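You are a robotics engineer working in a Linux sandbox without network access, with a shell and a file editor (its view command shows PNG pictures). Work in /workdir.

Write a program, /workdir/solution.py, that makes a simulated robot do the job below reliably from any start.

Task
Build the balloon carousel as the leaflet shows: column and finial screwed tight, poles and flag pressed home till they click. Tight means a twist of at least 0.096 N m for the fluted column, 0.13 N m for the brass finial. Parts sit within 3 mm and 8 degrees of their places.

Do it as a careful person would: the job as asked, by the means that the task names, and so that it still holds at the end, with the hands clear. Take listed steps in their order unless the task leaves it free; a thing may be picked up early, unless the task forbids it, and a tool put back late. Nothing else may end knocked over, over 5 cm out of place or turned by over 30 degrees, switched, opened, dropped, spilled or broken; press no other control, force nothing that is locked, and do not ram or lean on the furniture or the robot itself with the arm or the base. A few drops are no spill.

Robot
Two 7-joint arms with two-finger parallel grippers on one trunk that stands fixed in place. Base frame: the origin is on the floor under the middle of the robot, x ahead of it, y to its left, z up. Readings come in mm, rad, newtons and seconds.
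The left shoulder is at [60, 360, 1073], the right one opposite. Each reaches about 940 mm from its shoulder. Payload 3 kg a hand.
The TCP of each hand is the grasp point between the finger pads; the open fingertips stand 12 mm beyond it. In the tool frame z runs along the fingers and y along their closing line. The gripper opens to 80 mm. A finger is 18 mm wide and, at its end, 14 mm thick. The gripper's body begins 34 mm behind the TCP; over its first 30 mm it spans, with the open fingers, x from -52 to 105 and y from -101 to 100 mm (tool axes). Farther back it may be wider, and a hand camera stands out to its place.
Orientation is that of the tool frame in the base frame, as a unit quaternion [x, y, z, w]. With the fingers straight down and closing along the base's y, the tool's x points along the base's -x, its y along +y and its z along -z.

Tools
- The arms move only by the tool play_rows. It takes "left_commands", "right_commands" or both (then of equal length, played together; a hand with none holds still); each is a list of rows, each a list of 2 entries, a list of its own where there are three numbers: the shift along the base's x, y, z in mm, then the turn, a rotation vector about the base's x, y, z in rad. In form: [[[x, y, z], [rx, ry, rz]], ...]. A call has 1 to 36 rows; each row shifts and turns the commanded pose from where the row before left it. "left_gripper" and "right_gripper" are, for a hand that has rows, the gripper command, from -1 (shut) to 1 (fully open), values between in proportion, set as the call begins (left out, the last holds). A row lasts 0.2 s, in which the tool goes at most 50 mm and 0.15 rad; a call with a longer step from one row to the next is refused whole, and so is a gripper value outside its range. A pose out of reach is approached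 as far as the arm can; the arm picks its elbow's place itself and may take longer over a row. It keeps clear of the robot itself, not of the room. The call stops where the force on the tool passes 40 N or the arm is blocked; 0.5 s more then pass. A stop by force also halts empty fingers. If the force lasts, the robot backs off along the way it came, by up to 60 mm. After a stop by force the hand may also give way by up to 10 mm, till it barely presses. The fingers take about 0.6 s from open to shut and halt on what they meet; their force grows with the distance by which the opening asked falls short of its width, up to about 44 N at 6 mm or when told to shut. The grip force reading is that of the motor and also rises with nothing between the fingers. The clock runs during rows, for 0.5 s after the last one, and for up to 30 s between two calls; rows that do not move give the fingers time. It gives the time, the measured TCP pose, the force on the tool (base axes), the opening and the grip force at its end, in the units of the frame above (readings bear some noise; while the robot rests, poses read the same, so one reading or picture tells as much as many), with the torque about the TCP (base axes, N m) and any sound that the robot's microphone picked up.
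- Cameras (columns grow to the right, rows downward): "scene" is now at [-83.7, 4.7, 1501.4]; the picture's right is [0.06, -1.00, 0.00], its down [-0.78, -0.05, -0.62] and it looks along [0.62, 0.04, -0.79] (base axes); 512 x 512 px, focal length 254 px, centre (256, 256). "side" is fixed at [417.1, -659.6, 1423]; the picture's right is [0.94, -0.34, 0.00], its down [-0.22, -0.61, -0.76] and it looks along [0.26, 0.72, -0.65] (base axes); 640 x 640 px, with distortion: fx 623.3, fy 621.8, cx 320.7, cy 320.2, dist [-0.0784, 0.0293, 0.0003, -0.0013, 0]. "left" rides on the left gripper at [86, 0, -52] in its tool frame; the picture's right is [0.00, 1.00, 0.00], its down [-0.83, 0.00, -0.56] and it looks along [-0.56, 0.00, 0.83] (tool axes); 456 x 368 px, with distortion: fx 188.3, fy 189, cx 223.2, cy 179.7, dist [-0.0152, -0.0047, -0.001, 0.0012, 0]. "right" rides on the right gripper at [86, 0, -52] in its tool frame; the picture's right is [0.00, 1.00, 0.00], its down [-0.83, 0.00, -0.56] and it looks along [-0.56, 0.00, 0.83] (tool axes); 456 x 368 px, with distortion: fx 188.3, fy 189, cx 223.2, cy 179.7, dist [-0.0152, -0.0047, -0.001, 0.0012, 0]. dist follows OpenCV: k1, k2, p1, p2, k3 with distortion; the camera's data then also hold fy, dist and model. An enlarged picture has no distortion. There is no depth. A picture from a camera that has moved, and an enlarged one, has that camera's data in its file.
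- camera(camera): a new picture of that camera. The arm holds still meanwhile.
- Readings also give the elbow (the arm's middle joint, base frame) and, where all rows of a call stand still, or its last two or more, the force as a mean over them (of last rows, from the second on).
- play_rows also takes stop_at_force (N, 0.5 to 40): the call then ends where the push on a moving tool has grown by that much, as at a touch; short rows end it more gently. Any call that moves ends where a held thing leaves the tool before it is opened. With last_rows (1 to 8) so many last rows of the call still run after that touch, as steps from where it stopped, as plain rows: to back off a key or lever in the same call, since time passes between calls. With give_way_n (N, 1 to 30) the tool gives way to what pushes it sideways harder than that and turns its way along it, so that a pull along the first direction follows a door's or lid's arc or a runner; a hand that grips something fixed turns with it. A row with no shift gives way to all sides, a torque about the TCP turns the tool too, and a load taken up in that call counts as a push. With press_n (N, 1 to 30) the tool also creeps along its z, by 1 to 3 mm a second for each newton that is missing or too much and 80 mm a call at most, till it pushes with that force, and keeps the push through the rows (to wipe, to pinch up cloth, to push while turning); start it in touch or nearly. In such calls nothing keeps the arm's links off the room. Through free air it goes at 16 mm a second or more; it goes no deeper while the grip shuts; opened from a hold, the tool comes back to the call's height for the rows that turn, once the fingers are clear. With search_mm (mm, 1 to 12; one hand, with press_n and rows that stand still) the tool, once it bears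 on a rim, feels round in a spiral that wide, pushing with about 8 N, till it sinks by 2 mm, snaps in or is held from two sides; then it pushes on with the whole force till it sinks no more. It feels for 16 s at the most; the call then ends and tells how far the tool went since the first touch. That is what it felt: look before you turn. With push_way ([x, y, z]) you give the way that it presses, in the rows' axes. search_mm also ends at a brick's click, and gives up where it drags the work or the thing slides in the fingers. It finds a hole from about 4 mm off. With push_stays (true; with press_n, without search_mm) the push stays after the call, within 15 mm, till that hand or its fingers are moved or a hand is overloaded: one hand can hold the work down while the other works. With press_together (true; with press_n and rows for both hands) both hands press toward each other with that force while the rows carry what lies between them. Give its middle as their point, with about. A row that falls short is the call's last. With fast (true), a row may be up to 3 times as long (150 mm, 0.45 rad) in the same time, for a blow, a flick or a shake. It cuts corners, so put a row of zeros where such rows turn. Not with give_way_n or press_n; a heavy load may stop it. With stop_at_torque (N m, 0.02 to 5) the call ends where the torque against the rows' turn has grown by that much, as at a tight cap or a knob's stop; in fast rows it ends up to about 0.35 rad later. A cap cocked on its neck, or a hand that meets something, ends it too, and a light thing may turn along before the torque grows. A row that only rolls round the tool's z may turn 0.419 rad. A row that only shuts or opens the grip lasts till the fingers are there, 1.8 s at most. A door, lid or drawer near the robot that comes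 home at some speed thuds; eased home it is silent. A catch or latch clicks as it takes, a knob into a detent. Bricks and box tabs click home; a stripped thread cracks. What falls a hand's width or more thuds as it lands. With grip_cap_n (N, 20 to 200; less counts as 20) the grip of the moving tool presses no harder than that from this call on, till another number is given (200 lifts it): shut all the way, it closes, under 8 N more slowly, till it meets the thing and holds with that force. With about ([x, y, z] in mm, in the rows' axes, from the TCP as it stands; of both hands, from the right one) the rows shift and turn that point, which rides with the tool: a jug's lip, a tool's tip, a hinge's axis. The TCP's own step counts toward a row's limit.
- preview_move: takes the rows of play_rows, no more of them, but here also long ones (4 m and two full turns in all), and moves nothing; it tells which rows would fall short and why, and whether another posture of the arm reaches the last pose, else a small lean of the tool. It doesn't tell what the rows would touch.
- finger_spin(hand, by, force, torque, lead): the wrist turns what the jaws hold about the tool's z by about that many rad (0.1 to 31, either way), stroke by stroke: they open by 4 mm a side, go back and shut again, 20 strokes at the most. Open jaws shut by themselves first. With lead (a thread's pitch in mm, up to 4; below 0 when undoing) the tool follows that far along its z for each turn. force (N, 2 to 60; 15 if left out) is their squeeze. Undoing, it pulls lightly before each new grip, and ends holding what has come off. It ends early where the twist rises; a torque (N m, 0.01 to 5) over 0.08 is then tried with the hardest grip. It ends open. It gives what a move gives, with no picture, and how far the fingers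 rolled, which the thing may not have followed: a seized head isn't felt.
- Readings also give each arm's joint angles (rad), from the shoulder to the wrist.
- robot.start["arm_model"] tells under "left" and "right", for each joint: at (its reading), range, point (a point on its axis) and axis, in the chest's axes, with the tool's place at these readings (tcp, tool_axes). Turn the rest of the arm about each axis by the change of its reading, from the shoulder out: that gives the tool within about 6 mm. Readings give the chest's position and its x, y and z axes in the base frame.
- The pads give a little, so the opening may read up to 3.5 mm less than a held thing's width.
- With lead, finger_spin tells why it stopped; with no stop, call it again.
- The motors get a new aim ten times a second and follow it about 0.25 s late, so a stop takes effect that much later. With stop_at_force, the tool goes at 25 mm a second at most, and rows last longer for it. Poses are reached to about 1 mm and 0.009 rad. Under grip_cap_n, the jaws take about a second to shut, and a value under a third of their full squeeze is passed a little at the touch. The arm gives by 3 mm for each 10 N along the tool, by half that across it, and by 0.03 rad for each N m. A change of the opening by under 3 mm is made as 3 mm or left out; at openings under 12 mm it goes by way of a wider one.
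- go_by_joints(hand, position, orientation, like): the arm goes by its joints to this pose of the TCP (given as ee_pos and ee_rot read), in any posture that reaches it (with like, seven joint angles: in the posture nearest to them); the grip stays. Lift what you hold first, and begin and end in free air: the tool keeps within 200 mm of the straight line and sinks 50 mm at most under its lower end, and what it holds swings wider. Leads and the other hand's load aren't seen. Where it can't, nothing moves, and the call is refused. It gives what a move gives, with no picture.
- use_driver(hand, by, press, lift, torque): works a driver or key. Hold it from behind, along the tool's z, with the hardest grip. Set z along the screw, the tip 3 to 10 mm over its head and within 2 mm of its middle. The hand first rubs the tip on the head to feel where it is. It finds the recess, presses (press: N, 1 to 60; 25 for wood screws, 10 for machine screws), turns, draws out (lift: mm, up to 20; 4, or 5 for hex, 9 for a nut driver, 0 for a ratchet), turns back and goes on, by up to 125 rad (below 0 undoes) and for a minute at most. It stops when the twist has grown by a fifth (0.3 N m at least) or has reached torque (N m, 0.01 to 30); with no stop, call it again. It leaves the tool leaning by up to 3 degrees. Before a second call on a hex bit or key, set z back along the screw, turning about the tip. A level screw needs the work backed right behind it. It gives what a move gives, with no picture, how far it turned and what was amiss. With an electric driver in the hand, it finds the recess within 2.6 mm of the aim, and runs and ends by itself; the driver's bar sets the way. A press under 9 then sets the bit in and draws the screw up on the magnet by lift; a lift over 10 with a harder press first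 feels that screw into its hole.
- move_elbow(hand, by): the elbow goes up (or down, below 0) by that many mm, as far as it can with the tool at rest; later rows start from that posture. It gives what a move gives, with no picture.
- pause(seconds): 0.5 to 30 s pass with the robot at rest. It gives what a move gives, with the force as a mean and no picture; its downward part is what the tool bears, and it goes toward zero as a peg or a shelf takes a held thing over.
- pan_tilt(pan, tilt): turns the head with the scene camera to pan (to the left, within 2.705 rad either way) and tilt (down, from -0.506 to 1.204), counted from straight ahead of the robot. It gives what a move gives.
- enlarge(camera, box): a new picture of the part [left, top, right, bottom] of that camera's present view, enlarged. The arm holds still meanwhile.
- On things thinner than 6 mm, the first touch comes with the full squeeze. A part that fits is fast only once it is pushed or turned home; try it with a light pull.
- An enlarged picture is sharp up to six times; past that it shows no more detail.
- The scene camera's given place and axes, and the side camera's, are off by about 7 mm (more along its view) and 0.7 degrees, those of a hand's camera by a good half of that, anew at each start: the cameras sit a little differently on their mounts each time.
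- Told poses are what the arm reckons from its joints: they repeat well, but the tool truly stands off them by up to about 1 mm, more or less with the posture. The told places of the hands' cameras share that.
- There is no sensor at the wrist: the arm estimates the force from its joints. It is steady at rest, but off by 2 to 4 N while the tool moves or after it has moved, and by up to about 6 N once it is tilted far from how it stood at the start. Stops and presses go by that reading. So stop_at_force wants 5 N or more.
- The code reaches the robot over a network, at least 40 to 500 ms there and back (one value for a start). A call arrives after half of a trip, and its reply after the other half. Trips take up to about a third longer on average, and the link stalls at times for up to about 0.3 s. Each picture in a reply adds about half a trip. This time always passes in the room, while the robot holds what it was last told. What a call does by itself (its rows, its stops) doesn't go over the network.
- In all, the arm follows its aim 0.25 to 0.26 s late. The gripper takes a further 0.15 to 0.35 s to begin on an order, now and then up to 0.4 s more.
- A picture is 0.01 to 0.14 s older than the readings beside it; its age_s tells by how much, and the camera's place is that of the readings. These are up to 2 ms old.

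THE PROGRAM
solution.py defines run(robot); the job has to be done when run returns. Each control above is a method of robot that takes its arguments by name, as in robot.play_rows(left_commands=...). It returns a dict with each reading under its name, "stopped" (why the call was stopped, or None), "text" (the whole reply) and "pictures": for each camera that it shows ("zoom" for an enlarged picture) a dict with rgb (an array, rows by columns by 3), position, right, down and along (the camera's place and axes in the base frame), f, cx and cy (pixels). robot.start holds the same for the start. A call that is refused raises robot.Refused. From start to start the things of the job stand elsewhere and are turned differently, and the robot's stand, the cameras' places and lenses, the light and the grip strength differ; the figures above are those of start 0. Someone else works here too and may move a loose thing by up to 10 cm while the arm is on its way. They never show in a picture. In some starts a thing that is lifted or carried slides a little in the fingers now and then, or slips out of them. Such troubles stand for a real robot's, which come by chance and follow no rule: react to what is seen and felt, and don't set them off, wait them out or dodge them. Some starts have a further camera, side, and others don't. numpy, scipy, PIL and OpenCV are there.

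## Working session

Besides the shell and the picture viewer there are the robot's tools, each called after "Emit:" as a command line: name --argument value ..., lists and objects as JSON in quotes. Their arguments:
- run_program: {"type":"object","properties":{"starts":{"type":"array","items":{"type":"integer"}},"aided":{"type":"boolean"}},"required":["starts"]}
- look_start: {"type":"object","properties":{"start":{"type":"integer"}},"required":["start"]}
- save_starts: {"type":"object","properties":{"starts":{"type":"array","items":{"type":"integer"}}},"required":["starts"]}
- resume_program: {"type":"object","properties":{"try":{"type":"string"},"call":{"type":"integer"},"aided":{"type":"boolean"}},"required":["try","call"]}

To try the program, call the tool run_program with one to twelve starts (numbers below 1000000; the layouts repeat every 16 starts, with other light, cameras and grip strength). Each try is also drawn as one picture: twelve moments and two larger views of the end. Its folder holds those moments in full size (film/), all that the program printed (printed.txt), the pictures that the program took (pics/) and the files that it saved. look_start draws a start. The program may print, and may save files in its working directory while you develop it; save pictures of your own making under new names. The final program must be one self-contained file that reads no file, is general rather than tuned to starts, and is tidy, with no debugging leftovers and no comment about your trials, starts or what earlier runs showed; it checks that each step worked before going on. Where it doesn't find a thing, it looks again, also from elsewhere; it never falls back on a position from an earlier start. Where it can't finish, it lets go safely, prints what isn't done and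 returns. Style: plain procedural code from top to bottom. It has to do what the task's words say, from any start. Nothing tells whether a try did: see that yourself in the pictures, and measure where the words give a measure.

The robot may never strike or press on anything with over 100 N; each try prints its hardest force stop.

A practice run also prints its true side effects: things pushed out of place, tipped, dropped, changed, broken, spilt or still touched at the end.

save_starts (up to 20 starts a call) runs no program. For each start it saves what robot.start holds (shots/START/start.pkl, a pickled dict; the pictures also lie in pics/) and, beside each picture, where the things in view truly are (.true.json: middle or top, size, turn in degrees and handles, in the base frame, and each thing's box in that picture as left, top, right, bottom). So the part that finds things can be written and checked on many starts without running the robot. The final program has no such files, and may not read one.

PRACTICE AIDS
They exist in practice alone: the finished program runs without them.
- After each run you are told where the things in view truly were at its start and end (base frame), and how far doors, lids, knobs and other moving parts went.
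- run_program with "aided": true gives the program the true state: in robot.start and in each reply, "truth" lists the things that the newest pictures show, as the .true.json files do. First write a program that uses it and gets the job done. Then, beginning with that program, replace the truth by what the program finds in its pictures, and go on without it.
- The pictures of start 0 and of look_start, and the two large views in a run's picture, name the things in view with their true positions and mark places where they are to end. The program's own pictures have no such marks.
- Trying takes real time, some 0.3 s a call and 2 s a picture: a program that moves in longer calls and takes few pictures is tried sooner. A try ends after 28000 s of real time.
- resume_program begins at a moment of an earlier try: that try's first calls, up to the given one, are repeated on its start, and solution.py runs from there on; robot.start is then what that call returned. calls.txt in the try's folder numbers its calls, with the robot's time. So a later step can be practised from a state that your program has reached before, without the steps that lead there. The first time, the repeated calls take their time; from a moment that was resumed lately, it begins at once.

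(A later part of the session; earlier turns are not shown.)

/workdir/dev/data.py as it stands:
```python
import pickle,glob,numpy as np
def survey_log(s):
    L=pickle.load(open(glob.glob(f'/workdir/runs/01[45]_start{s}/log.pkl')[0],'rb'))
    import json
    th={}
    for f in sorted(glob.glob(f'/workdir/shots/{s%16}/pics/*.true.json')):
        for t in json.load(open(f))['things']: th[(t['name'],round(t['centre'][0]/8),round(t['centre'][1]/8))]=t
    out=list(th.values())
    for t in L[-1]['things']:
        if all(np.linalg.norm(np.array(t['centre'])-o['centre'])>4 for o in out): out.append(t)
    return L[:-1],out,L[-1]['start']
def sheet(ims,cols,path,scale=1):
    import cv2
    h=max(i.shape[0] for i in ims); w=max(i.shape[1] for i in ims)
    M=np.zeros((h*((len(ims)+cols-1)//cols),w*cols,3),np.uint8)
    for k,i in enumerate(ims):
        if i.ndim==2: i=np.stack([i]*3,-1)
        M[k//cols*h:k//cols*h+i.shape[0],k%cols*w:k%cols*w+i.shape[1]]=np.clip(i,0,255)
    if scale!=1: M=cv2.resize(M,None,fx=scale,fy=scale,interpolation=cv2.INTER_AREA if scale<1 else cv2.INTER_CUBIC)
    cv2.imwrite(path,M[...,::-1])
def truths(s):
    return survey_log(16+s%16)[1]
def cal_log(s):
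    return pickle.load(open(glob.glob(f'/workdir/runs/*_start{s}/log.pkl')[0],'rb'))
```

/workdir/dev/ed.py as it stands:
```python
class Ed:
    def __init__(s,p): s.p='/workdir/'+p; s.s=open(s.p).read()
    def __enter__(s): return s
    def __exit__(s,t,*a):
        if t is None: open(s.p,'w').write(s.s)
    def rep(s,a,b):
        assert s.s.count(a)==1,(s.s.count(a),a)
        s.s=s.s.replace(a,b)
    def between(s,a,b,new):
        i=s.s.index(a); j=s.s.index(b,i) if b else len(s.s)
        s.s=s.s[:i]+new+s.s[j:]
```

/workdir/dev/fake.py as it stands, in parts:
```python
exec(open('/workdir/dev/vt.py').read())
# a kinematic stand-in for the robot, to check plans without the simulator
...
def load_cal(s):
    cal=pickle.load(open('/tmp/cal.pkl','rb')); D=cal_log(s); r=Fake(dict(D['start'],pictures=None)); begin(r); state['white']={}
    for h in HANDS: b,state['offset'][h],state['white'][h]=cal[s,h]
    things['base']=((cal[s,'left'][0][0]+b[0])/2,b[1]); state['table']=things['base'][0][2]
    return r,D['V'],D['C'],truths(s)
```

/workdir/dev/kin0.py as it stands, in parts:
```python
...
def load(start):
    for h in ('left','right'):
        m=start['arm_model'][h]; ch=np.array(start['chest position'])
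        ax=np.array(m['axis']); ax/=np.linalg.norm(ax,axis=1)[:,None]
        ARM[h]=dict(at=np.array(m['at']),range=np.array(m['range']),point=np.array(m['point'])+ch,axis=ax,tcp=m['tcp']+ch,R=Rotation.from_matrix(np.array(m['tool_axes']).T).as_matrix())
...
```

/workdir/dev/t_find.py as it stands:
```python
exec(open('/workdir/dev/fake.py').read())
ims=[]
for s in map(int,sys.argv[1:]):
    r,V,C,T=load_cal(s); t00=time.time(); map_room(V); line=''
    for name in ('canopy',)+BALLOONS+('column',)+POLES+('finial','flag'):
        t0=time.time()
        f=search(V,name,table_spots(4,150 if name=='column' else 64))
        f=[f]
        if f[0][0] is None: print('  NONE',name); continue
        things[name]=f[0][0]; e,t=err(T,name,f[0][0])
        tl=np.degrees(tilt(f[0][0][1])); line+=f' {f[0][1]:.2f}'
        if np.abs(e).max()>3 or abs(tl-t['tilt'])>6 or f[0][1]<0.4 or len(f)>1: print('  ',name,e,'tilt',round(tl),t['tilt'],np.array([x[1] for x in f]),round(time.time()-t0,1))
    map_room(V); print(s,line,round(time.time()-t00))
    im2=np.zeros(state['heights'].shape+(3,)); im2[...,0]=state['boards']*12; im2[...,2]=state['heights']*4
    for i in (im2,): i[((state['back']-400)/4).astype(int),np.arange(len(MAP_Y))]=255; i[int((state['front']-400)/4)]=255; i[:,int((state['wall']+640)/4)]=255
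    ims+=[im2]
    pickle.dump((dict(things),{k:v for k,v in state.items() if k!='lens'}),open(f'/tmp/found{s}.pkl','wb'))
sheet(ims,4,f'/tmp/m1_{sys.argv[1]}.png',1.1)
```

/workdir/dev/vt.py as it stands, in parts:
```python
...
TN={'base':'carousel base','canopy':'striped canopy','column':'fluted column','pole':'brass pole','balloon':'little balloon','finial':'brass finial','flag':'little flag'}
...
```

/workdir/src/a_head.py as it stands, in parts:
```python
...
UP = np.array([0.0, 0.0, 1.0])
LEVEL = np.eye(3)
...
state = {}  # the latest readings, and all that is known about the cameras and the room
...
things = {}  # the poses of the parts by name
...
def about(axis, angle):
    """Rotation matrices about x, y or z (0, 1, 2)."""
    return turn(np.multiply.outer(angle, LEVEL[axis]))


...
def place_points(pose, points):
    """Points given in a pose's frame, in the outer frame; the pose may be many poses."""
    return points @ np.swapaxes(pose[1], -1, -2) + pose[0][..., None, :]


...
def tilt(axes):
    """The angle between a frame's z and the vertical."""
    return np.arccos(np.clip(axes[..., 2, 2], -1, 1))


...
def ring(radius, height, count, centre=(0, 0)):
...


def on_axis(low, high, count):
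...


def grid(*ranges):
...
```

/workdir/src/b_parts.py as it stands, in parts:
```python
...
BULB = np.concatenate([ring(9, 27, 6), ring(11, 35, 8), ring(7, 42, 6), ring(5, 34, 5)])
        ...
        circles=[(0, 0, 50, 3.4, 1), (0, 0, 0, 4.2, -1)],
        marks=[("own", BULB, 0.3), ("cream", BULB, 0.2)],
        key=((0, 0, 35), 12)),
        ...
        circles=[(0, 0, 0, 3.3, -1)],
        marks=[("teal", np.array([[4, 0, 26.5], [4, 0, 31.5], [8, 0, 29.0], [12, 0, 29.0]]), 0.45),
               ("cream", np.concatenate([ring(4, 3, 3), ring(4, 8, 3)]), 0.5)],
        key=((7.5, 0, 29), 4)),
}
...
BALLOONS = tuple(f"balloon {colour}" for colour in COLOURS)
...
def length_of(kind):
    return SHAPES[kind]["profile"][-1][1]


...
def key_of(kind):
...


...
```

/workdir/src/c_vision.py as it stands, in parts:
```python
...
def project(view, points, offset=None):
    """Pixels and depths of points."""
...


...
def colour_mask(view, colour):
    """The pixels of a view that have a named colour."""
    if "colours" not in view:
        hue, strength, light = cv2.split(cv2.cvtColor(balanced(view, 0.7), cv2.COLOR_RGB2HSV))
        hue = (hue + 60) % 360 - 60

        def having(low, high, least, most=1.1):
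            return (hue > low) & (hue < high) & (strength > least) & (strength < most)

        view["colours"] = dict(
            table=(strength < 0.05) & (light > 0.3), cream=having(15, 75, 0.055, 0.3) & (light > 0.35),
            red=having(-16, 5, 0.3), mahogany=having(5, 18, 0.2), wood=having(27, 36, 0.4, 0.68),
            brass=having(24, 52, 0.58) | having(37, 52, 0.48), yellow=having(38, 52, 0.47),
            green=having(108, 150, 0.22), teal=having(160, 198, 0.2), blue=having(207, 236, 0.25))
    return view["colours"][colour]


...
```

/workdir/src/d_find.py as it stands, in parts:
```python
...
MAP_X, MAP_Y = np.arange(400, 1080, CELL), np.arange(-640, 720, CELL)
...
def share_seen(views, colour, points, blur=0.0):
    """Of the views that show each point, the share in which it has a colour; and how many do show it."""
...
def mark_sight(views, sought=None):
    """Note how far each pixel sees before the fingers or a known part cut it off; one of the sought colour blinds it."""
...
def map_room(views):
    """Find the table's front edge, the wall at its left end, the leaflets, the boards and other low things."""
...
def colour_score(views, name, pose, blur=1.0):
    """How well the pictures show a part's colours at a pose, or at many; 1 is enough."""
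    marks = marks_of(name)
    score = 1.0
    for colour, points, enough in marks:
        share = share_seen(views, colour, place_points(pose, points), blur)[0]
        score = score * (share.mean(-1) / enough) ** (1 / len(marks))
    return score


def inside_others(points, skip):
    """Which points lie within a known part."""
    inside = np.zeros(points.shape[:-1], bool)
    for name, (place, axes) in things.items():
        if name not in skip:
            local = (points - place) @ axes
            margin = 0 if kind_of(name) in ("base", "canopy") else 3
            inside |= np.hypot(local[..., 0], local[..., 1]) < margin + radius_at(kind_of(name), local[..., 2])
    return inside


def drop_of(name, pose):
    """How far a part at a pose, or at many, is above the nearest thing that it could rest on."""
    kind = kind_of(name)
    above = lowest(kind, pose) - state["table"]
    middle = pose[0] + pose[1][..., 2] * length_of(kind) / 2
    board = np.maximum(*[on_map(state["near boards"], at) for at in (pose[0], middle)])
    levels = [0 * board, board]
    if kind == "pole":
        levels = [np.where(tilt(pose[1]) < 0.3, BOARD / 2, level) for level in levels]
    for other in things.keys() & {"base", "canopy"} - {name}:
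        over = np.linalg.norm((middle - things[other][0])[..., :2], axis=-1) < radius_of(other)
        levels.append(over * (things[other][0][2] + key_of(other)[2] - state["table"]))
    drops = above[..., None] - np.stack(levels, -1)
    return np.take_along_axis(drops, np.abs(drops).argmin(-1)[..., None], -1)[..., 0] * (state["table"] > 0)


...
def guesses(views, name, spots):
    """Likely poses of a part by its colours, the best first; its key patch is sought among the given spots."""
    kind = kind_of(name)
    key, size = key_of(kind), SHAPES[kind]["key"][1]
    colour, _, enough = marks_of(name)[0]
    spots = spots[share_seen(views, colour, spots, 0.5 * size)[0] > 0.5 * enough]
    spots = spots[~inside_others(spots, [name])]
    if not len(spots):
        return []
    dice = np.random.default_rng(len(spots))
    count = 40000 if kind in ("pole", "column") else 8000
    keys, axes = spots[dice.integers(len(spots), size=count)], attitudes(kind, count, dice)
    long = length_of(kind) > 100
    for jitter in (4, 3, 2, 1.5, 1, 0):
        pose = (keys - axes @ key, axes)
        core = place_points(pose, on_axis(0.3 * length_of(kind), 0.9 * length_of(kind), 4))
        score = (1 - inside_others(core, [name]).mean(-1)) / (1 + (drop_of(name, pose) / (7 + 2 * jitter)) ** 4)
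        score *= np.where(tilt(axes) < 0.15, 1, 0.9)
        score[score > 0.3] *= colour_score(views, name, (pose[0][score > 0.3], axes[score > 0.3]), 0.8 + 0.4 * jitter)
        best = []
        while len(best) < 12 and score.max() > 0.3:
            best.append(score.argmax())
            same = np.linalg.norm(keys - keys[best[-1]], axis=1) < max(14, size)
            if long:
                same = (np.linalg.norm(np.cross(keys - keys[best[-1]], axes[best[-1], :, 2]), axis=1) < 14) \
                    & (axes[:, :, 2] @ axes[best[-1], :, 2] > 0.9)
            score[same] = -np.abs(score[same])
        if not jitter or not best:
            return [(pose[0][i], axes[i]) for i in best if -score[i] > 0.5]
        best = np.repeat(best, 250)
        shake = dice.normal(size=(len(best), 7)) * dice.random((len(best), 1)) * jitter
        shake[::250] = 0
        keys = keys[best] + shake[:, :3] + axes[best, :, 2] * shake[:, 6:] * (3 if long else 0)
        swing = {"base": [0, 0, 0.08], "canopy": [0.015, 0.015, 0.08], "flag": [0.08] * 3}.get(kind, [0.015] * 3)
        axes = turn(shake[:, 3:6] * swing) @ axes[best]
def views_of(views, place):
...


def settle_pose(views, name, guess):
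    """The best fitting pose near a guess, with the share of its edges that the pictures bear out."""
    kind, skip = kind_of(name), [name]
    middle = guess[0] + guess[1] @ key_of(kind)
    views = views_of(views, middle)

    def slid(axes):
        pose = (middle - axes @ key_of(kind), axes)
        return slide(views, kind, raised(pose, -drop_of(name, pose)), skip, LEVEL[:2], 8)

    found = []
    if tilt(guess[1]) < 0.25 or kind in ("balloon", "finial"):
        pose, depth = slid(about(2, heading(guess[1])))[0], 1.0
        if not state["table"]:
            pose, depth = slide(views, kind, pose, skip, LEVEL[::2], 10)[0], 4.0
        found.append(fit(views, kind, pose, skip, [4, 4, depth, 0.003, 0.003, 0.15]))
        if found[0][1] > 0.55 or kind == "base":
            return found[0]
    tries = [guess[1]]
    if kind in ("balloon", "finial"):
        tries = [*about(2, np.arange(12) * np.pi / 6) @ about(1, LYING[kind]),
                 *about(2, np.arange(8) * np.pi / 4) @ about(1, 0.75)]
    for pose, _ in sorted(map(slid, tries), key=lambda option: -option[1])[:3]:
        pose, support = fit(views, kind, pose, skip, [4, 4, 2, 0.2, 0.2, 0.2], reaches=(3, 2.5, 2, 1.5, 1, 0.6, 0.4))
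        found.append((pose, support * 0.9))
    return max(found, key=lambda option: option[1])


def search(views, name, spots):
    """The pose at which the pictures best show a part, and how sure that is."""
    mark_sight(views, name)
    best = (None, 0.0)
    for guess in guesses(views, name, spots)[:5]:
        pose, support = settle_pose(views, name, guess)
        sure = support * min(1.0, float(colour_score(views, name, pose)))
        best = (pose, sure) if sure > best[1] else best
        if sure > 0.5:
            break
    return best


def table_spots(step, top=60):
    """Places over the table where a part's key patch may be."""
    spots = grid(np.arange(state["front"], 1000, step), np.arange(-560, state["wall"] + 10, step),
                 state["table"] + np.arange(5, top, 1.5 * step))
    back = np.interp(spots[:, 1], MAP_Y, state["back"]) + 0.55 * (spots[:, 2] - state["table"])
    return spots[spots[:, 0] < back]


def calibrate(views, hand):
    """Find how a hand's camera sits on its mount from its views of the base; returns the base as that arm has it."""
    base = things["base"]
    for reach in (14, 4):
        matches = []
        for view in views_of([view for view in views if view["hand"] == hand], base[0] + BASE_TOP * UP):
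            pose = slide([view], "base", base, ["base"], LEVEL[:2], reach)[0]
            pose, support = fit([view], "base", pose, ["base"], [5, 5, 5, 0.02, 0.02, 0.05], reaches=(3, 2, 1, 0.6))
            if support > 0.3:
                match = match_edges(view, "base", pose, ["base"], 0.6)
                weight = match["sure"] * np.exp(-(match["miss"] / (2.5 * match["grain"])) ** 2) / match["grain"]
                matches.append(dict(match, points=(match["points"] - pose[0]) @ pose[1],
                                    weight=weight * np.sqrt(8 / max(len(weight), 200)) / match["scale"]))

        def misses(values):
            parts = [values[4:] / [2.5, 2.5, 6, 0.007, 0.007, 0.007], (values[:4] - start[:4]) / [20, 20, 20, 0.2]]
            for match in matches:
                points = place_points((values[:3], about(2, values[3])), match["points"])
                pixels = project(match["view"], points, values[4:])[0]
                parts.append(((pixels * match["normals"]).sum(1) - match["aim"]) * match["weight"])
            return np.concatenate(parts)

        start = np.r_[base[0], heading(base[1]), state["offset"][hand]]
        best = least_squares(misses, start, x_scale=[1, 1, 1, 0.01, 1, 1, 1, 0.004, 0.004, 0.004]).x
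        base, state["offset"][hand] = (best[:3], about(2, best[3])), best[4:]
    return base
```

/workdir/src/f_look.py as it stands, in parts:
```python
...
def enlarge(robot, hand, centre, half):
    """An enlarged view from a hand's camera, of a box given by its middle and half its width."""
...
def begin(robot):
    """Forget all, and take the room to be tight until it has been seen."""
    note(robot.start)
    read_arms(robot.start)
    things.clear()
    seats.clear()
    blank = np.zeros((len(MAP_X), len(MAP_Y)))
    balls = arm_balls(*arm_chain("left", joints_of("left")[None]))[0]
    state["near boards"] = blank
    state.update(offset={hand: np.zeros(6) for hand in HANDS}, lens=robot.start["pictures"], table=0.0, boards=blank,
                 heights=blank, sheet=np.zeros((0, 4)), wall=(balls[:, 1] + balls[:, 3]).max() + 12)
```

```bash
cd /workdir && python3 - <<'EOF'
import sys; sys.path.insert(0,'/workdir/dev')
from ed import Ed
with Ed('src/d_find.py') as e:
    e.rep('''levels.append(over * (things[other][0][2] + key_of(other)[2] - state["table"]))''','''levels.append(np.where(over, things[other][0][2] + key_of(other)[2] - state["table"], levels[0]))''')
EOF
cat > /tmp/t.py <<'EOF'
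exec(open('/workdir/dev/fake.py').read())
ims=[]
for s in (32,33,36,38):
    r,V,C,T=load_cal(s); th,st=pickle.load(open(f'/tmp/found{s}.pkl','rb')); state.update(st); things['canopy']=th['canopy']
    got=[th[n][0] for n in BALLOONS[1:]]
    c=[np.array(t['centre']) for t in T if t['name']==TN['balloon'] and min(np.linalg.norm((g-t['centre'])[:2]) for g in got)>20][0]
    mark_sight(V,'balloon red'); p=(c-25*UP,LEVEL)
    print(s,c,colour_score(V,'balloon red',p),[share_seen(V,k,place_points(p,BULB),1)[0].mean() for k in ('red','cream','mahogany')],settle_pose(V,'balloon red',p)[1])
    for v in views_of(V,c)[-2:]:
        u=project(v,c)[0]; k=v['f']/project(v,c)[1]
        A=np.array([[1,0,0],[0,1,0.]])*3/k; A[:,2]=100-u*3/k
        im=cv2.warpAffine(v['rgb'],A,(200,200),flags=cv2.INTER_CUBIC); m=cv2.warpAffine(colour_mask(v,'red').astype(np.uint8)*255,A,(200,200))
        ims.append(np.concatenate([im,np.stack([m]*3,-1)[:,25:175]],1))
sheet(ims,4,'/tmp/m2.png',1)
EOF
python3 /tmp/t.py
```

```text
32 [ 729. -295.  745.] 1.3752163061862517 [np.float64(0.27371617780381857), np.float64(0.414565168337852), np.float64(0.26486430105905345)] 0.583854304596983
33 [863. -84. 745.] 1.4940333776503594 [np.float64(0.31335365882242155), np.float64(0.4274025218511903), np.float64(0.19671762493072137)] 0.6232516386304066
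36 [589.  -8. 745.] 1.3974382792934448 [np.float64(0.30492872244111546), np.float64(0.3842538142293368), np.float64(0.19264493500408922)] 0.4988540400226703
38 [ 611. -308.  745.] 1.404282387648175 [np.float64(0.27649790609345887), np.float64(0.42792563288178415), np.float64(0.1857497793940118)] 0.5871615066174359
```

View /tmp/m2.png

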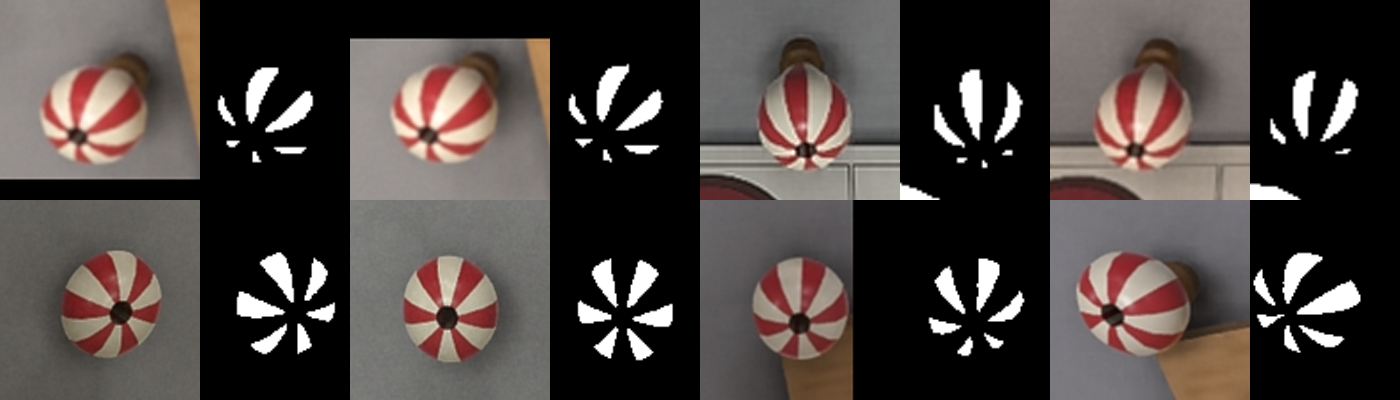

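```bash
cd /workdir && cat > /tmp/t.py <<'EOF'
exec(open('/workdir/dev/fake.py').read())
ims=[]
for s in (32,33,36,38):
    r,V,C,T=load_cal(s); th,st=pickle.load(open(f'/tmp/found{s}.pkl','rb')); map_room(V); things['canopy']=th['canopy']
    mark_sight(V,'balloon red'); print(s,things['canopy'][0],things['base'][0],state['back'][::20])
    for g in guesses(V,'balloon red',table_spots(4,64)): print('   ',g[0]+g[1]@key_of('balloon'),round(np.degrees(tilt(g[1]))),colour_score(V,'balloon red',g).round(2),share_seen(V,'red',place_points(g,BULB))[1].mean().round(1))
EOF
python3 /tmp/t.py
```

```text
32 [674.49 194.06 719.46] [712.44 -11.56 718.83] [ 944.    944.    944.   1076.   1076.   1076.    933.47  937.68  941.89  946.11  950.32  954.53 1076.   1076.   1076.   1076.   1076.  ]
    [954.7  -85.39 753.03] 5 1.74 2.8
    [ 921.06 -111.04  753.29] 0 1.7 3.0
    [940.91 -88.24 755.05] 4 1.65 2.9
    [ 961.89 -150.26  754.2 ] 7 1.63 3.1
    [947.85 208.23 753.01] 0 1.61 3.0
    [ 941.08 -106.13  733.56] 77 1.75 3.0
    [930.43 -98.55 752.4 ] 3 1.59 3.0
    [961.77 211.38 751.87] 1 1.55 2.9
    [937.52 108.25 751.95] 6 1.54 4.0
    [ 917.16 -124.18  757.01] 1 1.57 3.0
    [938.01 155.6  754.17] 2 1.5 3.0
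    [ 929.91 -122.68  751.04] 1 1.44 3.0
33 [686.59 258.49 719.59] [807.48  81.94 719.69] [ 896.    896.    896.   1076.   1076.   1076.    904.52  903.5   902.48  901.46  900.45  899.43 1076.   1076.   1076.   1076.   1076.  ]
    [ 921.21 -145.73  756.5 ] 7 1.69 3.1
    [900.9  211.66 755.02] 7 1.65 2.6
    [915.88 -83.75 757.3 ] 8 1.64 2.4
    [ 891.13 -104.34  757.44] 3 1.61 3.0
    [898.62 103.56 753.15] 6 1.57 3.5
    [890.77 202.11 756.58] 6 1.56 2.8
    [896.42 151.57 753.05] 1 1.56 3.0
    [915.56 170.78 753.39] 3 1.54 3.0
    [ 900.31 -138.61  758.03] 6 1.55 3.0
    [902.42 -95.41 754.17] 3 1.5 3.0
    [ 890.07 -118.9   755.34] 2 1.45 3.0
    [914.6  213.41 751.62] 2 1.47 2.8
36 [621.04 260.28 721.01] [762.38  10.71 720.08] [ 892.    892.    892.   1076.   1076.   1076.    908.4   907.18  905.95  904.73  903.51  902.29 1076.   1076.   1076.   1076.   1076.  ]
    [ 928.89 -157.06  756.01] 6 1.75 3.3
    [899.15 200.3  753.61] 5 1.69 3.0
    [929.24 -96.64 754.61] 3 1.64 2.0
    [ 896.62 -127.2   755.41] 8 1.63 3.0
    [894.    98.18 753.15] 4 1.61 3.8
    [917.87 163.29 754.33] 4 1.6 3.0
    [911.05 208.05 735.97] 72 1.74 3.0
    [ 893.22 -140.64  757.76] 4 1.58 3.0
    [ 910.62 -124.68  736.81] 72 1.73 3.0
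    [ 896.32 -113.23  757.59] 6 1.55 2.6
    [886.14 196.54 757.45] 2 1.48 2.9
    [ 906.27 -139.12  752.45] 2 1.46 3.0
38 [697.98 270.06 719.03] [649.93  38.02 719.46] [ 892.    892.    892.   1076.   1076.   1076.   1076.    877.67  881.    884.33  887.67  891.   1076.   1076.   1076.   1076.   1076.  ]
    [899.84 -39.69 756.15] 4 1.77 4.0
    [ 896.47 -103.25  754.68] 4 1.72 3.0
    [865.24 -71.17 756.  ] 4 1.7 3.0
    [885.07 -43.63 755.91] 3 1.65 4.0
    [869.61 -84.6  753.62] 3 1.65 3.0
    [868.99 -57.31 756.95] 6 1.65 3.4
    [884.25 -70.41 735.87] 71 1.82 3.3
    [887.16 254.18 753.64] 4 1.59 2.0
    [885.01 -56.43 736.3 ] 108 1.7 4.0
    [877.95 -95.71 756.21] 7 1.53 3.0
    [875.08 247.94 758.4 ] 5 1.44 2.0
    [884.01 -57.1  752.02] 1 1.32 3.7
```

```bash
cd /workdir && python3 - <<'EOF'
import sys; sys.path.insert(0,'/workdir/dev')
from ed import Ed
with Ed('src/b_parts.py') as e:
    e.rep('''marks=[("own", BULB, 0.3), ("cream", BULB, 0.2)],''','''marks=[("own", BULB, 0.25), ("cream", BULB, 0.25), ("tinted", ring(4, 4, 6), 0.5)],''')
with Ed('src/c_vision.py') as e:
    e.rep('''blue=having(207, 236, 0.25))''','''blue=having(207, 236, 0.25),
            tinted=strength > 0.3)''')
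with Ed('src/d_find.py') as e:
    e.rep('''    """Which points lie within a known part."""
    inside = np.zeros(points.shape[:-1], bool)
''','''    """Which points lie within a known part or behind a leaflet."""
    inside = points[..., 0] > np.interp(points[..., 1], MAP_Y, state["back"]) + 0.4 * (points[..., 2] - state["table"] - 20)
''')
    e.rep('''        score = score * (share.mean(-1) / enough) ** (1 / len(marks))''','''        score = score * np.minimum(share.mean(-1) / enough, 1.5) ** (1 / len(marks))''')
    e.rep('''on_axis(0.3 * length_of(kind), 0.9 * length_of(kind), 4))''','''on_axis(0.1 * length_of(kind), 0.9 * length_of(kind), 5))''')
    e.rep('''spots)[:5]:''','''spots)[:8]:''')
    e.between('''    spots = grid(np.arange(state["front"]''','def calibrate','''    return grid(np.arange(state["front"], 1000, step), np.arange(-560, state["wall"] + 10, step),
                state["table"] + np.arange(4, top, 1.5 * step))


''')
with Ed('src/f_look.py') as e:
    e.rep('''heights=blank,''','''heights=blank, back=np.full(len(MAP_Y), MAP_X[-1]),
                ''')
EOF
export OMP_NUM_THREADS=1; (python3 dev/t_find.py 32 33 34 35 > /tmp/a.txt 2>&1 & python3 dev/t_find.py 36 37 38 39 > /tmp/b.txt 2>&1; wait); cat /tmp/a.txt /tmp/b.txt
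```

```text
   flag [-3.12 -1.4   0.74] tilt 100 102 [0.61] 0.8
32  0.76 0.55 0.50 0.52 0.55 0.65 0.55 0.58 0.61 0.62 0.67 0.61 25
   flag [-11.18  -7.16  13.53] tilt 85 102 [0.34] 1.0
33  0.73 0.63 0.73 0.70 0.61 0.68 0.69 0.66 0.66 0.68 0.67 0.34 21
   flag [-1.12  7.19 -1.85] tilt 93 102 [0.27] 0.9
34  0.68 0.53 0.61 0.60 0.54 0.63 0.70 0.61 0.59 0.84 0.65 0.27 23
   flag [-0.57 -1.34  1.01] tilt 105 92 [0.54] 1.0
35  0.75 0.53 0.54 0.61 0.55 0.69 0.62 0.59 0.58 0.62 0.76 0.54 26
36  0.74 0.50 0.60 0.69 0.57 0.66 0.73 0.72 0.70 0.82 0.53 0.58 24
   flag [ 1.81 -5.37 -0.35] tilt 88 102 [0.42] 0.9
37  0.77 0.61 0.52 0.68 0.41 0.72 0.65 0.63 0.63 0.66 0.70 0.42 30
   flag [-2.7  -0.65  2.93] tilt 108 92 [0.43] 0.8
38  0.71 0.58 0.61 0.64 0.62 0.61 0.76 0.81 0.73 0.82 0.66 0.43 20
39  0.65 0.57 0.57 0.58 0.50 0.63 0.69 0.72 0.67 0.54 0.64 0.43 23
```

```bash
cd /workdir && python3 - <<'EOF'
import sys; sys.path.insert(0,'/workdir/dev')
from ed import Ed
with Ed('src/b_parts.py') as e:
    e.between('''        marks=[("teal"''','''        key=((7.5''','''        marks=[("teal", np.array([[3, 0, 25], [3, 0, 33], [6, 0, 29], [10, 0, 29], [15, 0, 29.0]]), 0.4),
               ("cream", np.concatenate([ring(5, 2, 5), ring(5, 9, 5)]), 0.5), ("tinted", on_axis(17, 33, 6), 0.3)],
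''')
with Ed('src/d_find.py') as e:
    e.rep('''np.minimum(share.mean(-1) / enough, 1.5) **''','''(share.mean(-1) / enough) **''')
    e.rep('''            if long:
                same = (np.linalg.norm(np.cross(keys - keys[best[-1]], axes[best[-1], :, 2]), axis=1) < 14) \\
                    & (axes[:, :, 2] @ axes[best[-1], :, 2] > 0.9)
''','''            if long or kind == "flag":
                same = np.linalg.norm(np.cross(keys - keys[best[-1]], axes[best[-1], :, 2]), axis=1) < 14
                same &= axes[:, :, 2] @ axes[best[-1], :, 2] > 0.9
''')
    e.rep('''    tries = [guess[1]]
''','''    tries = about(2, np.array([0, -0.12, 0.12, -0.25, 0.25] if kind == "flag" else [0])) @ guess[1]
''')
    e.rep('''count = 40000 if kind in ("pole", "column") else 8000''','''count = 40000 if kind in ("pole", "column", "flag") else 8000''')
with Ed('dev/t_find.py') as e:
    e.rep("np.abs(e).max()>3 or","np.abs(e).max()>(4.5 if name=='flag' else 3) or")
EOF
export OMP_NUM_THREADS=1; (python3 dev/t_find.py 32 33 34 35 > /tmp/a.txt 2>&1 & python3 dev/t_find.py 36 37 38 39 > /tmp/b.txt 2>&1; wait); cat /tmp/a.txt /tmp/b.txt
```

```text
32  0.76 0.57 0.50 0.53 0.55 0.65 0.55 0.58 0.61 0.62 0.67 0.62 36
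   flag [-3.43  0.55  5.61] tilt 119 102 [0.49] 4.0
33  0.73 0.63 0.73 0.70 0.61 0.68 0.69 0.66 0.66 0.68 0.67 0.49 25
34  0.68 0.52 0.61 0.60 0.54 0.63 0.70 0.61 0.59 0.84 0.65 0.64 24
   flag [-1.19 -1.48  1.99] tilt 106 92 [0.55] 1.9
35  0.73 0.53 0.54 0.61 0.55 0.69 0.62 0.59 0.58 0.62 0.76 0.55 25
36  0.74 0.50 0.61 0.69 0.57 0.66 0.73 0.71 0.70 0.82 0.53 0.58 34
37  0.77 0.61 0.54 0.68 0.41 0.72 0.65 0.63 0.63 0.66 0.70 0.60 34
38  0.71 0.58 0.61 0.63 0.62 0.62 0.77 0.81 0.73 0.82 0.66 0.61 22
39  0.65 0.58 0.58 0.58 0.51 0.63 0.69 0.72 0.67 0.54 0.64 0.56 22
```

```bash
cd /workdir && ls shots/3/pics shots | head -40; python3 -c "
import json
d=json.load(open('shots/3/pics/000_scene.true.json')); print(d.keys())
for t in d['things']: print(t)
" | cut -c1-330; ls runs/013_start0 runs/012_start10; cat runs/012_start10/calls.txt | tail -30 | cut -c1-220
```

```text
shots:
0
1
10
11
12
13
14
15
2
3
4
5
6
7
8
9

shots/3/pics:
000_left.json
000_left.png
000_left.true.json
000_right.json
000_right.png
000_right.true.json
000_scene.json
000_scene.png
000_scene.true.json
000_side.json
000_side.png
000_side.true.json
dict_keys(['time_s', 'things'])
{'name': 'carousel base', 'centre': [751.0, 111.0, 747.0], 'size': [136.0, 136.0, 54.0], 'yaw': 179.0, 'tilt': 0, 'foot_top_z': [720.0, 774.0], 'box': [236, 205, 263, 229]}
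{'name': 'little balloon', 'centre': [624.0, -252.0, 745.0], 'size': [31.0, 31.0, 50.0], 'yaw': 59.0, 'tilt': 0, 'foot_top_z': [720.0, 770.0], 'box': [321, 234, 329, 244]}
{'name': 'little balloon', 'centre': [713.0, -77.0, 745.0], 'size': [31.0, 31.0, 50.0], 'yaw': -9.0, 'tilt': 0, 'foot_top_z': [720.0, 770.0], 'box': [284, 219, 290, 228]}
{'name': 'little balloon', 'centre': [758.0, -21.0, 745.0], 'size': [31.0, 31.0, 50.0], 'yaw': 63.0, 'tilt': 0, 'foot_top_z': [720.0, 770.0], 'box': [273, 212, 279, 221]}
{'name': 'little balloon', 'centre': [861.0, -41.0, 745.0], 'size': [31.0, 31.0, 50.0], 'yaw': 84.0, 'tilt': 0, 'foot_top_z': [720.0, 770.0], 'box': [277, 199, 283, 208]}
{'name': 'striped canopy', 'centre': [635.0, 349.0, 739.0], 'size': [120.0, 120.0, 38.0], 'yaw': -131.0, 'tilt': 0, 'foot_top_z': [720.0, 758.0], 'box': [186, 223, 211, 243]}
{'name': 'fluted column', 'centre': [794.0, 279.0, 803.0], 'size': [24.0, 24.0, 139.0], 'yaw': -79.0, 'tilt': 0, 'foot_top_z': [734.0, 873.0], 'box': [214, 188, 221, 212]}
{'name': 'brass pole', 'centre': [615.0, -128.0, 788.0], 'size': [13.0, 13.0, 122.0], 'yaw': -90.0, 'tilt': 0, 'foot_top_z': [727.0, 849.0], 'box': [296, 222, 302, 241]}
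{'name': 'brass pole', 'centre': [675.0, -128.0, 788.0], 'size': [13.0, 13.0, 122.0], 'yaw': -90.0, 'tilt': 0, 'foot_top_z': [727.0, 849.0]}
{'name': 'brass pole', 'centre': [735.0, -128.0, 788.0], 'size': [13.0, 13.0, 122.0], 'yaw': -90.0, 'tilt': 0, 'foot_top_z': [727.0, 849.0]}
{'name': 'brass pole', 'centre': [795.0, -128.0, 788.0], 'size': [13.0, 13.0, 122.0], 'yaw': -90.0, 'tilt': 0, 'foot_top_z': [727.0, 849.0]}
{'name': 'brass finial', 'centre': [859.0, 237.0, 734.0], 'size': [25.0, 25.0, 29.0], 'yaw': -145.0, 'tilt': 0, 'foot_top_z': [720.0, 749.0]}
{'name': 'little flag', 'centre': [849.0, 319.0, 725.0], 'size': [27.0, 14.0, 36.0], 'yaw': -118.0, 'tilt': 92, 'foot_top_z': [714.0, 735.0]}
{'name': 'carousel parts board', 'centre': [705.0, -160.0, 738.0], 'size': [120.0, 230.0, 36.0], 'yaw': -90.0, 'tilt': 0, 'foot_top_z': [720.0, 756.0], 'box': [290, 211, 318, 248]}
{'name': 'peg board', 'centre': [783.0, 333.0, 732.0], 'size': [170.0, 60.0, 25.0], 'yaw': -79.0, 'tilt': 0, 'foot_top_z': [720.0, 745.0], 'box': [192, 207, 225, 218]}
{'name': 'hat band', 'centre': [795.0, -380.0, 726.0], 'size': [58.0, 58.0, 13.0], 'yaw': -90.0, 'tilt': 0, 'foot_top_z': [720.0, 733.0], 'box': [339, 214, 351, 223]}
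runs/012_start10:
calls.txt
film
film.png
pics
printed.txt
solution.py

runs/013_start0:
calls.txt
film
film.png
pics
printed.txt
solution.py
376 745.5 s camera
377 747.7 s play_rows
378 747.7 s camera
379 749.9 s play_rows
380 750.0 s camera
381 752.2 s play_rows
382 752.2 s camera
383 754.5 s play_rows
384 754.5 s camera
385 756.7 s play_rows
386 756.8 s camera
387 759.0 s play_rows
388 759.0 s camera
389 761.2 s play_rows
390 761.3 s camera
391 763.5 s play_rows
392 763.6 s camera
393 765.8 s play_rows
394 765.8 s camera
395 767.4 s pause
396 768.2 s play_rows
397 769.7 s pause
398 770.5 s play_rows
399 772.1 s pause
400 773.8 s play_rows
401 775.4 s pause
402 778.2 s play_rows
403 780.1 s play_rows
404 781.1 s play_rows
405 782.7 s pause
```

```bash
cd /workdir && cat > solution.py <<'EOF'
import numpy as np
from PIL import Image
def run(robot):
    p=robot.start['pictures']['scene']
    out=[]
    for y,z in ((190,880),(50,880),(-90,880)):
        d=np.array([1000,y,z])-np.array(p['position']); u=p['f']*np.array([d@p['right'],d@p['down']])/(d@p['along'])+[p['cx'],p['cy']]
        if y==50: out.append(robot.enlarge(camera='scene',box=[int(u[0]-62),int(u[1]-62),int(u[0]+62),int(u[1]+62)])['pictures']['zoom']['rgb'])
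    Image.fromarray(np.concatenate(out,1)).save('leaf.png')
EOF
```

```text
(no output)
```

Emit:
run_program --starts '[1,2,5,7,12,15]'

```text
start 1: the program ran to its end; ended at 0 s after 1 calls; force stops 0; side effects: none; picture: runs/018_start1/film.png
truly, at the start (base frame, mm): carousel base middle [808.0, 82.0, 747.0], turned -2.0 degrees; little balloon middle [863.0, -84.0, 745.0], turned -3.0 degrees; little balloon middle [537.0, -3.0, 745.0], turned 125.0 degrees; little balloon middle [636.0, -94.0, 745.0], turned -64.0 degrees; little balloon middle [837.0, -305.0, 745.0], turned 149.0 degrees; striped canopy middle [687.0, 260.0, 739.0], turned 2.0 degrees; fluted column middle [800.0, 215.0, 803.0], turned -90.0 degrees; brass pole middle [620.0, -163.0, 788.0], turned -90.0 degrees; brass pole middle [680.0, -163.0, 788.0], turned -90.0 degrees; brass pole middle [740.0, -162.0, 788.0], turned -90.0 degrees; brass pole middle [800.0, -162.0, 788.0], turned -90.0 degrees; brass finial middle [689.0, 103.0, 734.0], turned -54.0 degrees; little flag middle [849.0, 270.0, 726.0], turned -120.0 degrees; carousel parts board middle [710.0, -194.0, 738.0], turned -90.0 degrees; peg board middle [800.0, 270.0, 732.0], turned -90.0 degrees; hat band middle [795.0, -430.0, 726.0], turned -90.0 degrees
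truly, at the end (base frame, mm): carousel base middle [808.0, 82.0, 747.0], turned -2.0 degrees; little balloon middle [863.0, -84.0, 745.0], turned -3.0 degrees; little balloon middle [537.0, -3.0, 745.0], turned 125.0 degrees; little balloon middle [636.0, -94.0, 745.0], turned -64.0 degrees; little balloon middle [837.0, -305.0, 745.0], turned 149.0 degrees; striped canopy middle [687.0, 260.0, 739.0], turned 2.0 degrees; fluted column middle [800.0, 215.0, 803.0], turned -90.0 degrees; brass pole middle [620.0, -163.0, 788.0], turned -90.0 degrees; brass pole middle [680.0, -163.0, 788.0], turned -90.0 degrees; brass pole middle [740.0, -162.0, 788.0], turned -90.0 degrees; brass pole middle [800.0, -162.0, 788.0], turned -90.0 degrees; brass finial middle [689.0, 103.0, 734.0], turned -54.0 degrees; little flag middle [849.0, 270.0, 726.0], turned -120.0 degrees; carousel parts board middle [710.0, -194.0, 738.0], turned -90.0 degrees; peg board middle [800.0, 270.0, 732.0], turned -90.0 degrees; hat band middle [795.0, -430.0, 726.0], turned -90.0 degrees

start 2: the program ran to its end; ended at 0 s after 1 calls; force stops 0; side effects: none; picture: runs/018_start2/film.png
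truly, at the start (base frame, mm): carousel base middle [678.0, 9.0, 747.0], turned 118.0 degrees; little balloon middle [815.0, -121.0, 745.0], turned 113.0 degrees; little balloon middle [536.0, -207.0, 745.0], turned 134.0 degrees; little balloon middle [679.0, -248.0, 763.0], turned 145.0 degrees; little balloon middle [844.0, -50.0, 745.0], turned 89.0 degrees; striped canopy middle [656.0, 197.0, 739.0], turned 65.0 degrees; fluted column middle [824.0, 231.0, 803.0], turned -83.0 degrees; brass pole middle [623.0, -196.0, 788.0], turned -90.0 degrees; brass pole middle [683.0, -196.0, 788.0], turned -90.0 degrees; brass pole middle [743.0, -196.0, 788.0], turned -90.0 degrees; brass pole middle [803.0, -197.0, 788.0], turned -90.0 degrees; brass finial middle [793.0, 425.0, 734.0], turned 109.0 degrees; little flag middle [717.0, 398.0, 726.0], turned -82.0 degrees; carousel parts board middle [712.0, -228.0, 738.0], turned -90.0 degrees; straw hat brim middle [650.0, -480.0, 729.0], turned -78.0 degrees; hat band middle [795.0, -430.0, 726.0], turned -90.0 degrees
truly, at the end (base frame, mm): carousel base middle [678.0, 9.0, 747.0], turned 118.0 degrees; little balloon middle [815.0, -121.0, 745.0], turned 113.0 degrees; little balloon middle [536.0, -207.0, 745.0], turned 134.0 degrees; little balloon middle [679.0, -248.0, 763.0], turned 145.0 degrees; little balloon middle [844.0, -50.0, 745.0], turned 89.0 degrees; striped canopy middle [656.0, 197.0, 739.0], turned 65.0 degrees; fluted column middle [824.0, 231.0, 803.0], turned -83.0 degrees; brass pole middle [623.0, -196.0, 788.0], turned -90.0 degrees; brass pole middle [683.0, -196.0, 788.0], turned -90.0 degrees; brass pole middle [743.0, -196.0, 788.0], turned -90.0 degrees; brass pole middle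 [803.0, -197.0, 788.0], turned -90.0 degrees; brass finial middle [793.0, 425.0, 734.0], turned 109.0 degrees; little flag middle [717.0, 398.0, 726.0], turned -82.0 degrees; carousel parts board middle [712.0, -228.0, 738.0], turned -90.0 degrees; straw hat brim middle [650.0, -480.0, 729.0], turned -78.0 degrees; hat band middle [795.0, -430.0, 726.0], turned -90.0 degrees

start 5: the program ran to its end; ended at 0 s after 1 calls; force stops 0; side effects: none; picture: runs/018_start5/film.png
truly, at the start (base frame, mm): carousel base middle [720.0, -30.0, 747.0], turned -89.0 degrees; little balloon middle [622.0, -320.0, 745.0], turned -166.0 degrees; little balloon middle [544.0, -144.0, 745.0], turned 177.0 degrees; little balloon middle [544.0, -261.0, 745.0], turned 129.0 degrees; little balloon middle [854.0, -220.0, 732.0], turned -86.0 degrees; striped canopy middle [658.0, 207.0, 739.0], turned 14.0 degrees; fluted column middle [801.0, 221.0, 803.0], turned -85.0 degrees; brass pole middle [623.0, -170.0, 788.0], turned -91.0 degrees; brass pole middle [683.0, -171.0, 788.0], turned -91.0 degrees; brass pole middle [743.0, -172.0, 788.0], turned -91.0 degrees; brass pole middle [803.0, -173.0, 788.0], turned -91.0 degrees; brass finial middle [805.0, 156.0, 734.0], turned -117.0 degrees; little flag middle [883.0, 276.0, 726.0], turned 82.0 degrees; carousel parts board middle [713.0, -204.0, 738.0], turned -91.0 degrees; straw hat brim middle [650.0, -480.0, 729.0], turned -78.0 degrees; hat band middle [795.0, -430.0, 726.0], turned -90.0 degrees
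truly, at the end (base frame, mm): carousel base middle [720.0, -30.0, 747.0], turned -89.0 degrees; little balloon middle [622.0, -320.0, 745.0], turned -166.0 degrees; little balloon middle [544.0, -144.0, 745.0], turned 177.0 degrees; little balloon middle [544.0, -261.0, 745.0], turned 129.0 degrees; little balloon middle [854.0, -220.0, 732.0], turned -86.0 degrees; striped canopy middle [658.0, 207.0, 739.0], turned 14.0 degrees; fluted column middle [801.0, 221.0, 803.0], turned -85.0 degrees; brass pole middle [623.0, -170.0, 788.0], turned -91.0 degrees; brass pole middle [683.0, -171.0, 788.0], turned -91.0 degrees; brass pole middle [743.0, -172.0, 788.0], turned -91.0 degrees; brass pole middle [803.0, -173.0, 788.0], turned -91.0 degrees; brass finial middle [805.0, 156.0, 734.0], turned -117.0 degrees; little flag middle [883.0, 276.0, 726.0], turned 82.0 degrees; carousel parts board middle [713.0, -204.0, 738.0], turned -91.0 degrees; straw hat brim middle [650.0, -480.0, 729.0], turned -78.0 degrees; hat band middle [795.0, -430.0, 726.0], turned -90.0 degrees

start 7: the program ran to its end; ended at 0 s after 1 calls; force stops 0; side effects: none; picture: runs/018_start7/film.png
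truly, at the start (base frame, mm): carousel base middle [670.0, -9.0, 747.0], turned 127.0 degrees; little balloon middle [567.0, -269.0, 745.0], turned 70.0 degrees; little balloon middle [720.0, -297.0, 745.0], turned 84.0 degrees; little balloon middle [540.0, -175.0, 745.0], turned 9.0 degrees; little balloon middle [842.0, -122.0, 745.0], turned 142.0 degrees; striped canopy middle [636.0, 177.0, 739.0], turned -16.0 degrees; fluted column middle [794.0, 205.0, 803.0], turned -78.0 degrees; brass pole middle [637.0, -161.0, 788.0], turned -94.0 degrees; brass pole middle [697.0, -165.0, 788.0], turned -94.0 degrees; brass pole middle [757.0, -169.0, 788.0], turned -94.0 degrees; brass pole middle [817.0, -172.0, 788.0], turned -94.0 degrees; brass finial middle [703.0, 400.0, 734.0], turned 134.0 degrees; little flag middle [689.0, 311.0, 725.0], turned 87.0 degrees; carousel parts board middle [725.0, -199.0, 738.0], turned -94.0 degrees; peg board middle [782.0, 259.0, 732.0], turned -78.0 degrees; straw hat brim middle [650.0, -480.0, 729.0], turned -78.0 degrees
truly, at the end (base frame, mm): carousel base middle [670.0, -9.0, 747.0], turned 127.0 degrees; little balloon middle [567.0, -269.0, 745.0], turned 70.0 degrees; little balloon middle [720.0, -297.0, 745.0], turned 84.0 degrees; little balloon middle [540.0, -175.0, 745.0], turned 9.0 degrees; little balloon middle [842.0, -122.0, 745.0], turned 142.0 degrees; striped canopy middle [636.0, 177.0, 739.0], turned -16.0 degrees; fluted column middle [794.0, 205.0, 803.0], turned -78.0 degrees; brass pole middle [637.0, -161.0, 788.0], turned -94.0 degrees; brass pole middle [697.0, -165.0, 788.0], turned -94.0 degrees; brass pole middle [757.0, -169.0, 788.0], turned -94.0 degrees; brass pole middle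 [817.0, -172.0, 788.0], turned -94.0 degrees; brass finial middle [703.0, 400.0, 734.0], turned 134.0 degrees; little flag middle [689.0, 311.0, 725.0], turned 87.0 degrees; carousel parts board middle [725.0, -199.0, 738.0], turned -94.0 degrees; peg board middle [782.0, 259.0, 732.0], turned -78.0 degrees; straw hat brim middle [650.0, -480.0, 729.0], turned -78.0 degrees

start 12: the program ran to its end; ended at 0 s after 1 calls; force stops 0; side effects: none; picture: runs/018_start12/film.png
truly, at the start (base frame, mm): carousel base middle [774.0, 94.0, 747.0], turned 61.0 degrees; little balloon middle [737.0, -281.0, 745.0], turned -122.0 degrees; little balloon middle [536.0, 128.0, 745.0], turned -23.0 degrees; little balloon middle [877.0, -226.0, 745.0], turned -54.0 degrees; little balloon middle [868.0, -163.0, 745.0], turned -112.0 degrees; striped canopy middle [638.0, 369.0, 739.0], turned 166.0 degrees; fluted column middle [790.0, 261.0, 803.0], turned -93.0 degrees; brass pole middle [615.0, -68.0, 788.0], turned -100.0 degrees; brass pole middle [674.0, -79.0, 788.0], turned -100.0 degrees; brass pole middle [733.0, -90.0, 788.0], turned -100.0 degrees; brass pole middle [792.0, -100.0, 788.0], turned -100.0 degrees; brass finial middle [851.0, 317.0, 734.0], turned -170.0 degrees; little flag middle [764.0, 444.0, 726.0], turned 37.0 degrees; peg board middle [793.0, 316.0, 732.0], turned -93.0 degrees; carousel parts board middle [698.0, -116.0, 738.0], turned -100.0 degrees; straw hat brim middle [650.0, -430.0, 729.0], turned -78.0 degrees
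truly, at the end (base frame, mm): carousel base middle [774.0, 94.0, 747.0], turned 61.0 degrees; little balloon middle [737.0, -281.0, 745.0], turned -122.0 degrees; little balloon middle [536.0, 128.0, 745.0], turned -23.0 degrees; little balloon middle [877.0, -226.0, 745.0], turned -54.0 degrees; little balloon middle [868.0, -163.0, 745.0], turned -112.0 degrees; striped canopy middle [638.0, 369.0, 739.0], turned 166.0 degrees; fluted column middle [790.0, 261.0, 803.0], turned -93.0 degrees; brass pole middle [615.0, -68.0, 788.0], turned -100.0 degrees; brass pole middle [674.0, -79.0, 788.0], turned -100.0 degrees; brass pole middle [733.0, -90.0, 788.0], turned -100.0 degrees; brass pole middle [792.0, -100.0, 788.0], turned -100.0 degrees; brass finial middle [851.0, 317.0, 734.0], turned -170.0 degrees; little flag middle [764.0, 444.0, 726.0], turned 37.0 degrees; peg board middle [793.0, 316.0, 732.0], turned -93.0 degrees; carousel parts board middle [698.0, -116.0, 738.0], turned -100.0 degrees; straw hat brim middle [650.0, -430.0, 729.0], turned -78.0 degrees

start 15: the program ran to its end; ended at 0 s after 1 calls; force stops 0; side effects: none; picture: runs/018_start15/film.png
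truly, at the start (base frame, mm): carousel base middle [737.0, 60.0, 747.0], turned -91.0 degrees; little balloon middle [723.0, -245.0, 763.0], turned 106.0 degrees; little balloon middle [601.0, 53.0, 745.0], turned -98.0 degrees; little balloon middle [561.0, -50.0, 745.0], turned -59.0 degrees; little balloon middle [769.0, -64.0, 745.0], turned -40.0 degrees; striped canopy middle [605.0, 323.0, 739.0], turned -35.0 degrees; fluted column middle [759.0, 248.0, 803.0], turned -96.0 degrees; brass pole middle [655.0, -173.0, 788.0], turned -81.0 degrees; brass pole middle [714.0, -164.0, 788.0], turned -81.0 degrees; brass pole middle [773.0, -155.0, 788.0], turned -81.0 degrees; brass pole middle [833.0, -146.0, 788.0], turned -81.0 degrees; brass finial middle [779.0, 200.0, 734.0], turned 153.0 degrees; little flag middle [544.0, 183.0, 726.0], turned -164.0 degrees; carousel parts board middle [749.0, -191.0, 738.0], turned -81.0 degrees; peg board middle [765.0, 303.0, 732.0], turned -96.0 degrees; straw hat brim middle [650.0, -480.0, 729.0], turned -78.0 degrees
truly, at the end (base frame, mm): carousel base middle [737.0, 60.0, 747.0], turned -91.0 degrees; little balloon middle [723.0, -245.0, 763.0], turned 106.0 degrees; little balloon middle [601.0, 53.0, 745.0], turned -98.0 degrees; little balloon middle [561.0, -50.0, 745.0], turned -59.0 degrees; little balloon middle [769.0, -64.0, 745.0], turned -40.0 degrees; striped canopy middle [605.0, 323.0, 739.0], turned -35.0 degrees; fluted column middle [759.0, 248.0, 803.0], turned -96.0 degrees; brass pole middle [655.0, -173.0, 788.0], turned -81.0 degrees; brass pole middle [714.0, -164.0, 788.0], turned -81.0 degrees; brass pole middle [773.0, -155.0, 788.0], turned -81.0 degrees; brass pole middle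 [833.0, -146.0, 788.0], turned -81.0 degrees; brass finial middle [779.0, 200.0, 734.0], turned 153.0 degrees; little flag middle [544.0, 183.0, 726.0], turned -164.0 degrees; carousel parts board middle [749.0, -191.0, 738.0], turned -81.0 degrees; peg board middle [765.0, 303.0, 732.0], turned -96.0 degrees; straw hat brim middle [650.0, -480.0, 729.0], turned -78.0 degrees
```

```bash
cd /workdir && python3 -c "
import sys; sys.path.insert(0,'dev')
from data import *
import cv2
sheet([cv2.imread(f'runs/018_start{s}/leaf.png')[60:450,:,::-1] for s in (1,2,5,7,12,15)],3,'/tmp/o.png',1.25)"
```

```text
(no output)
```

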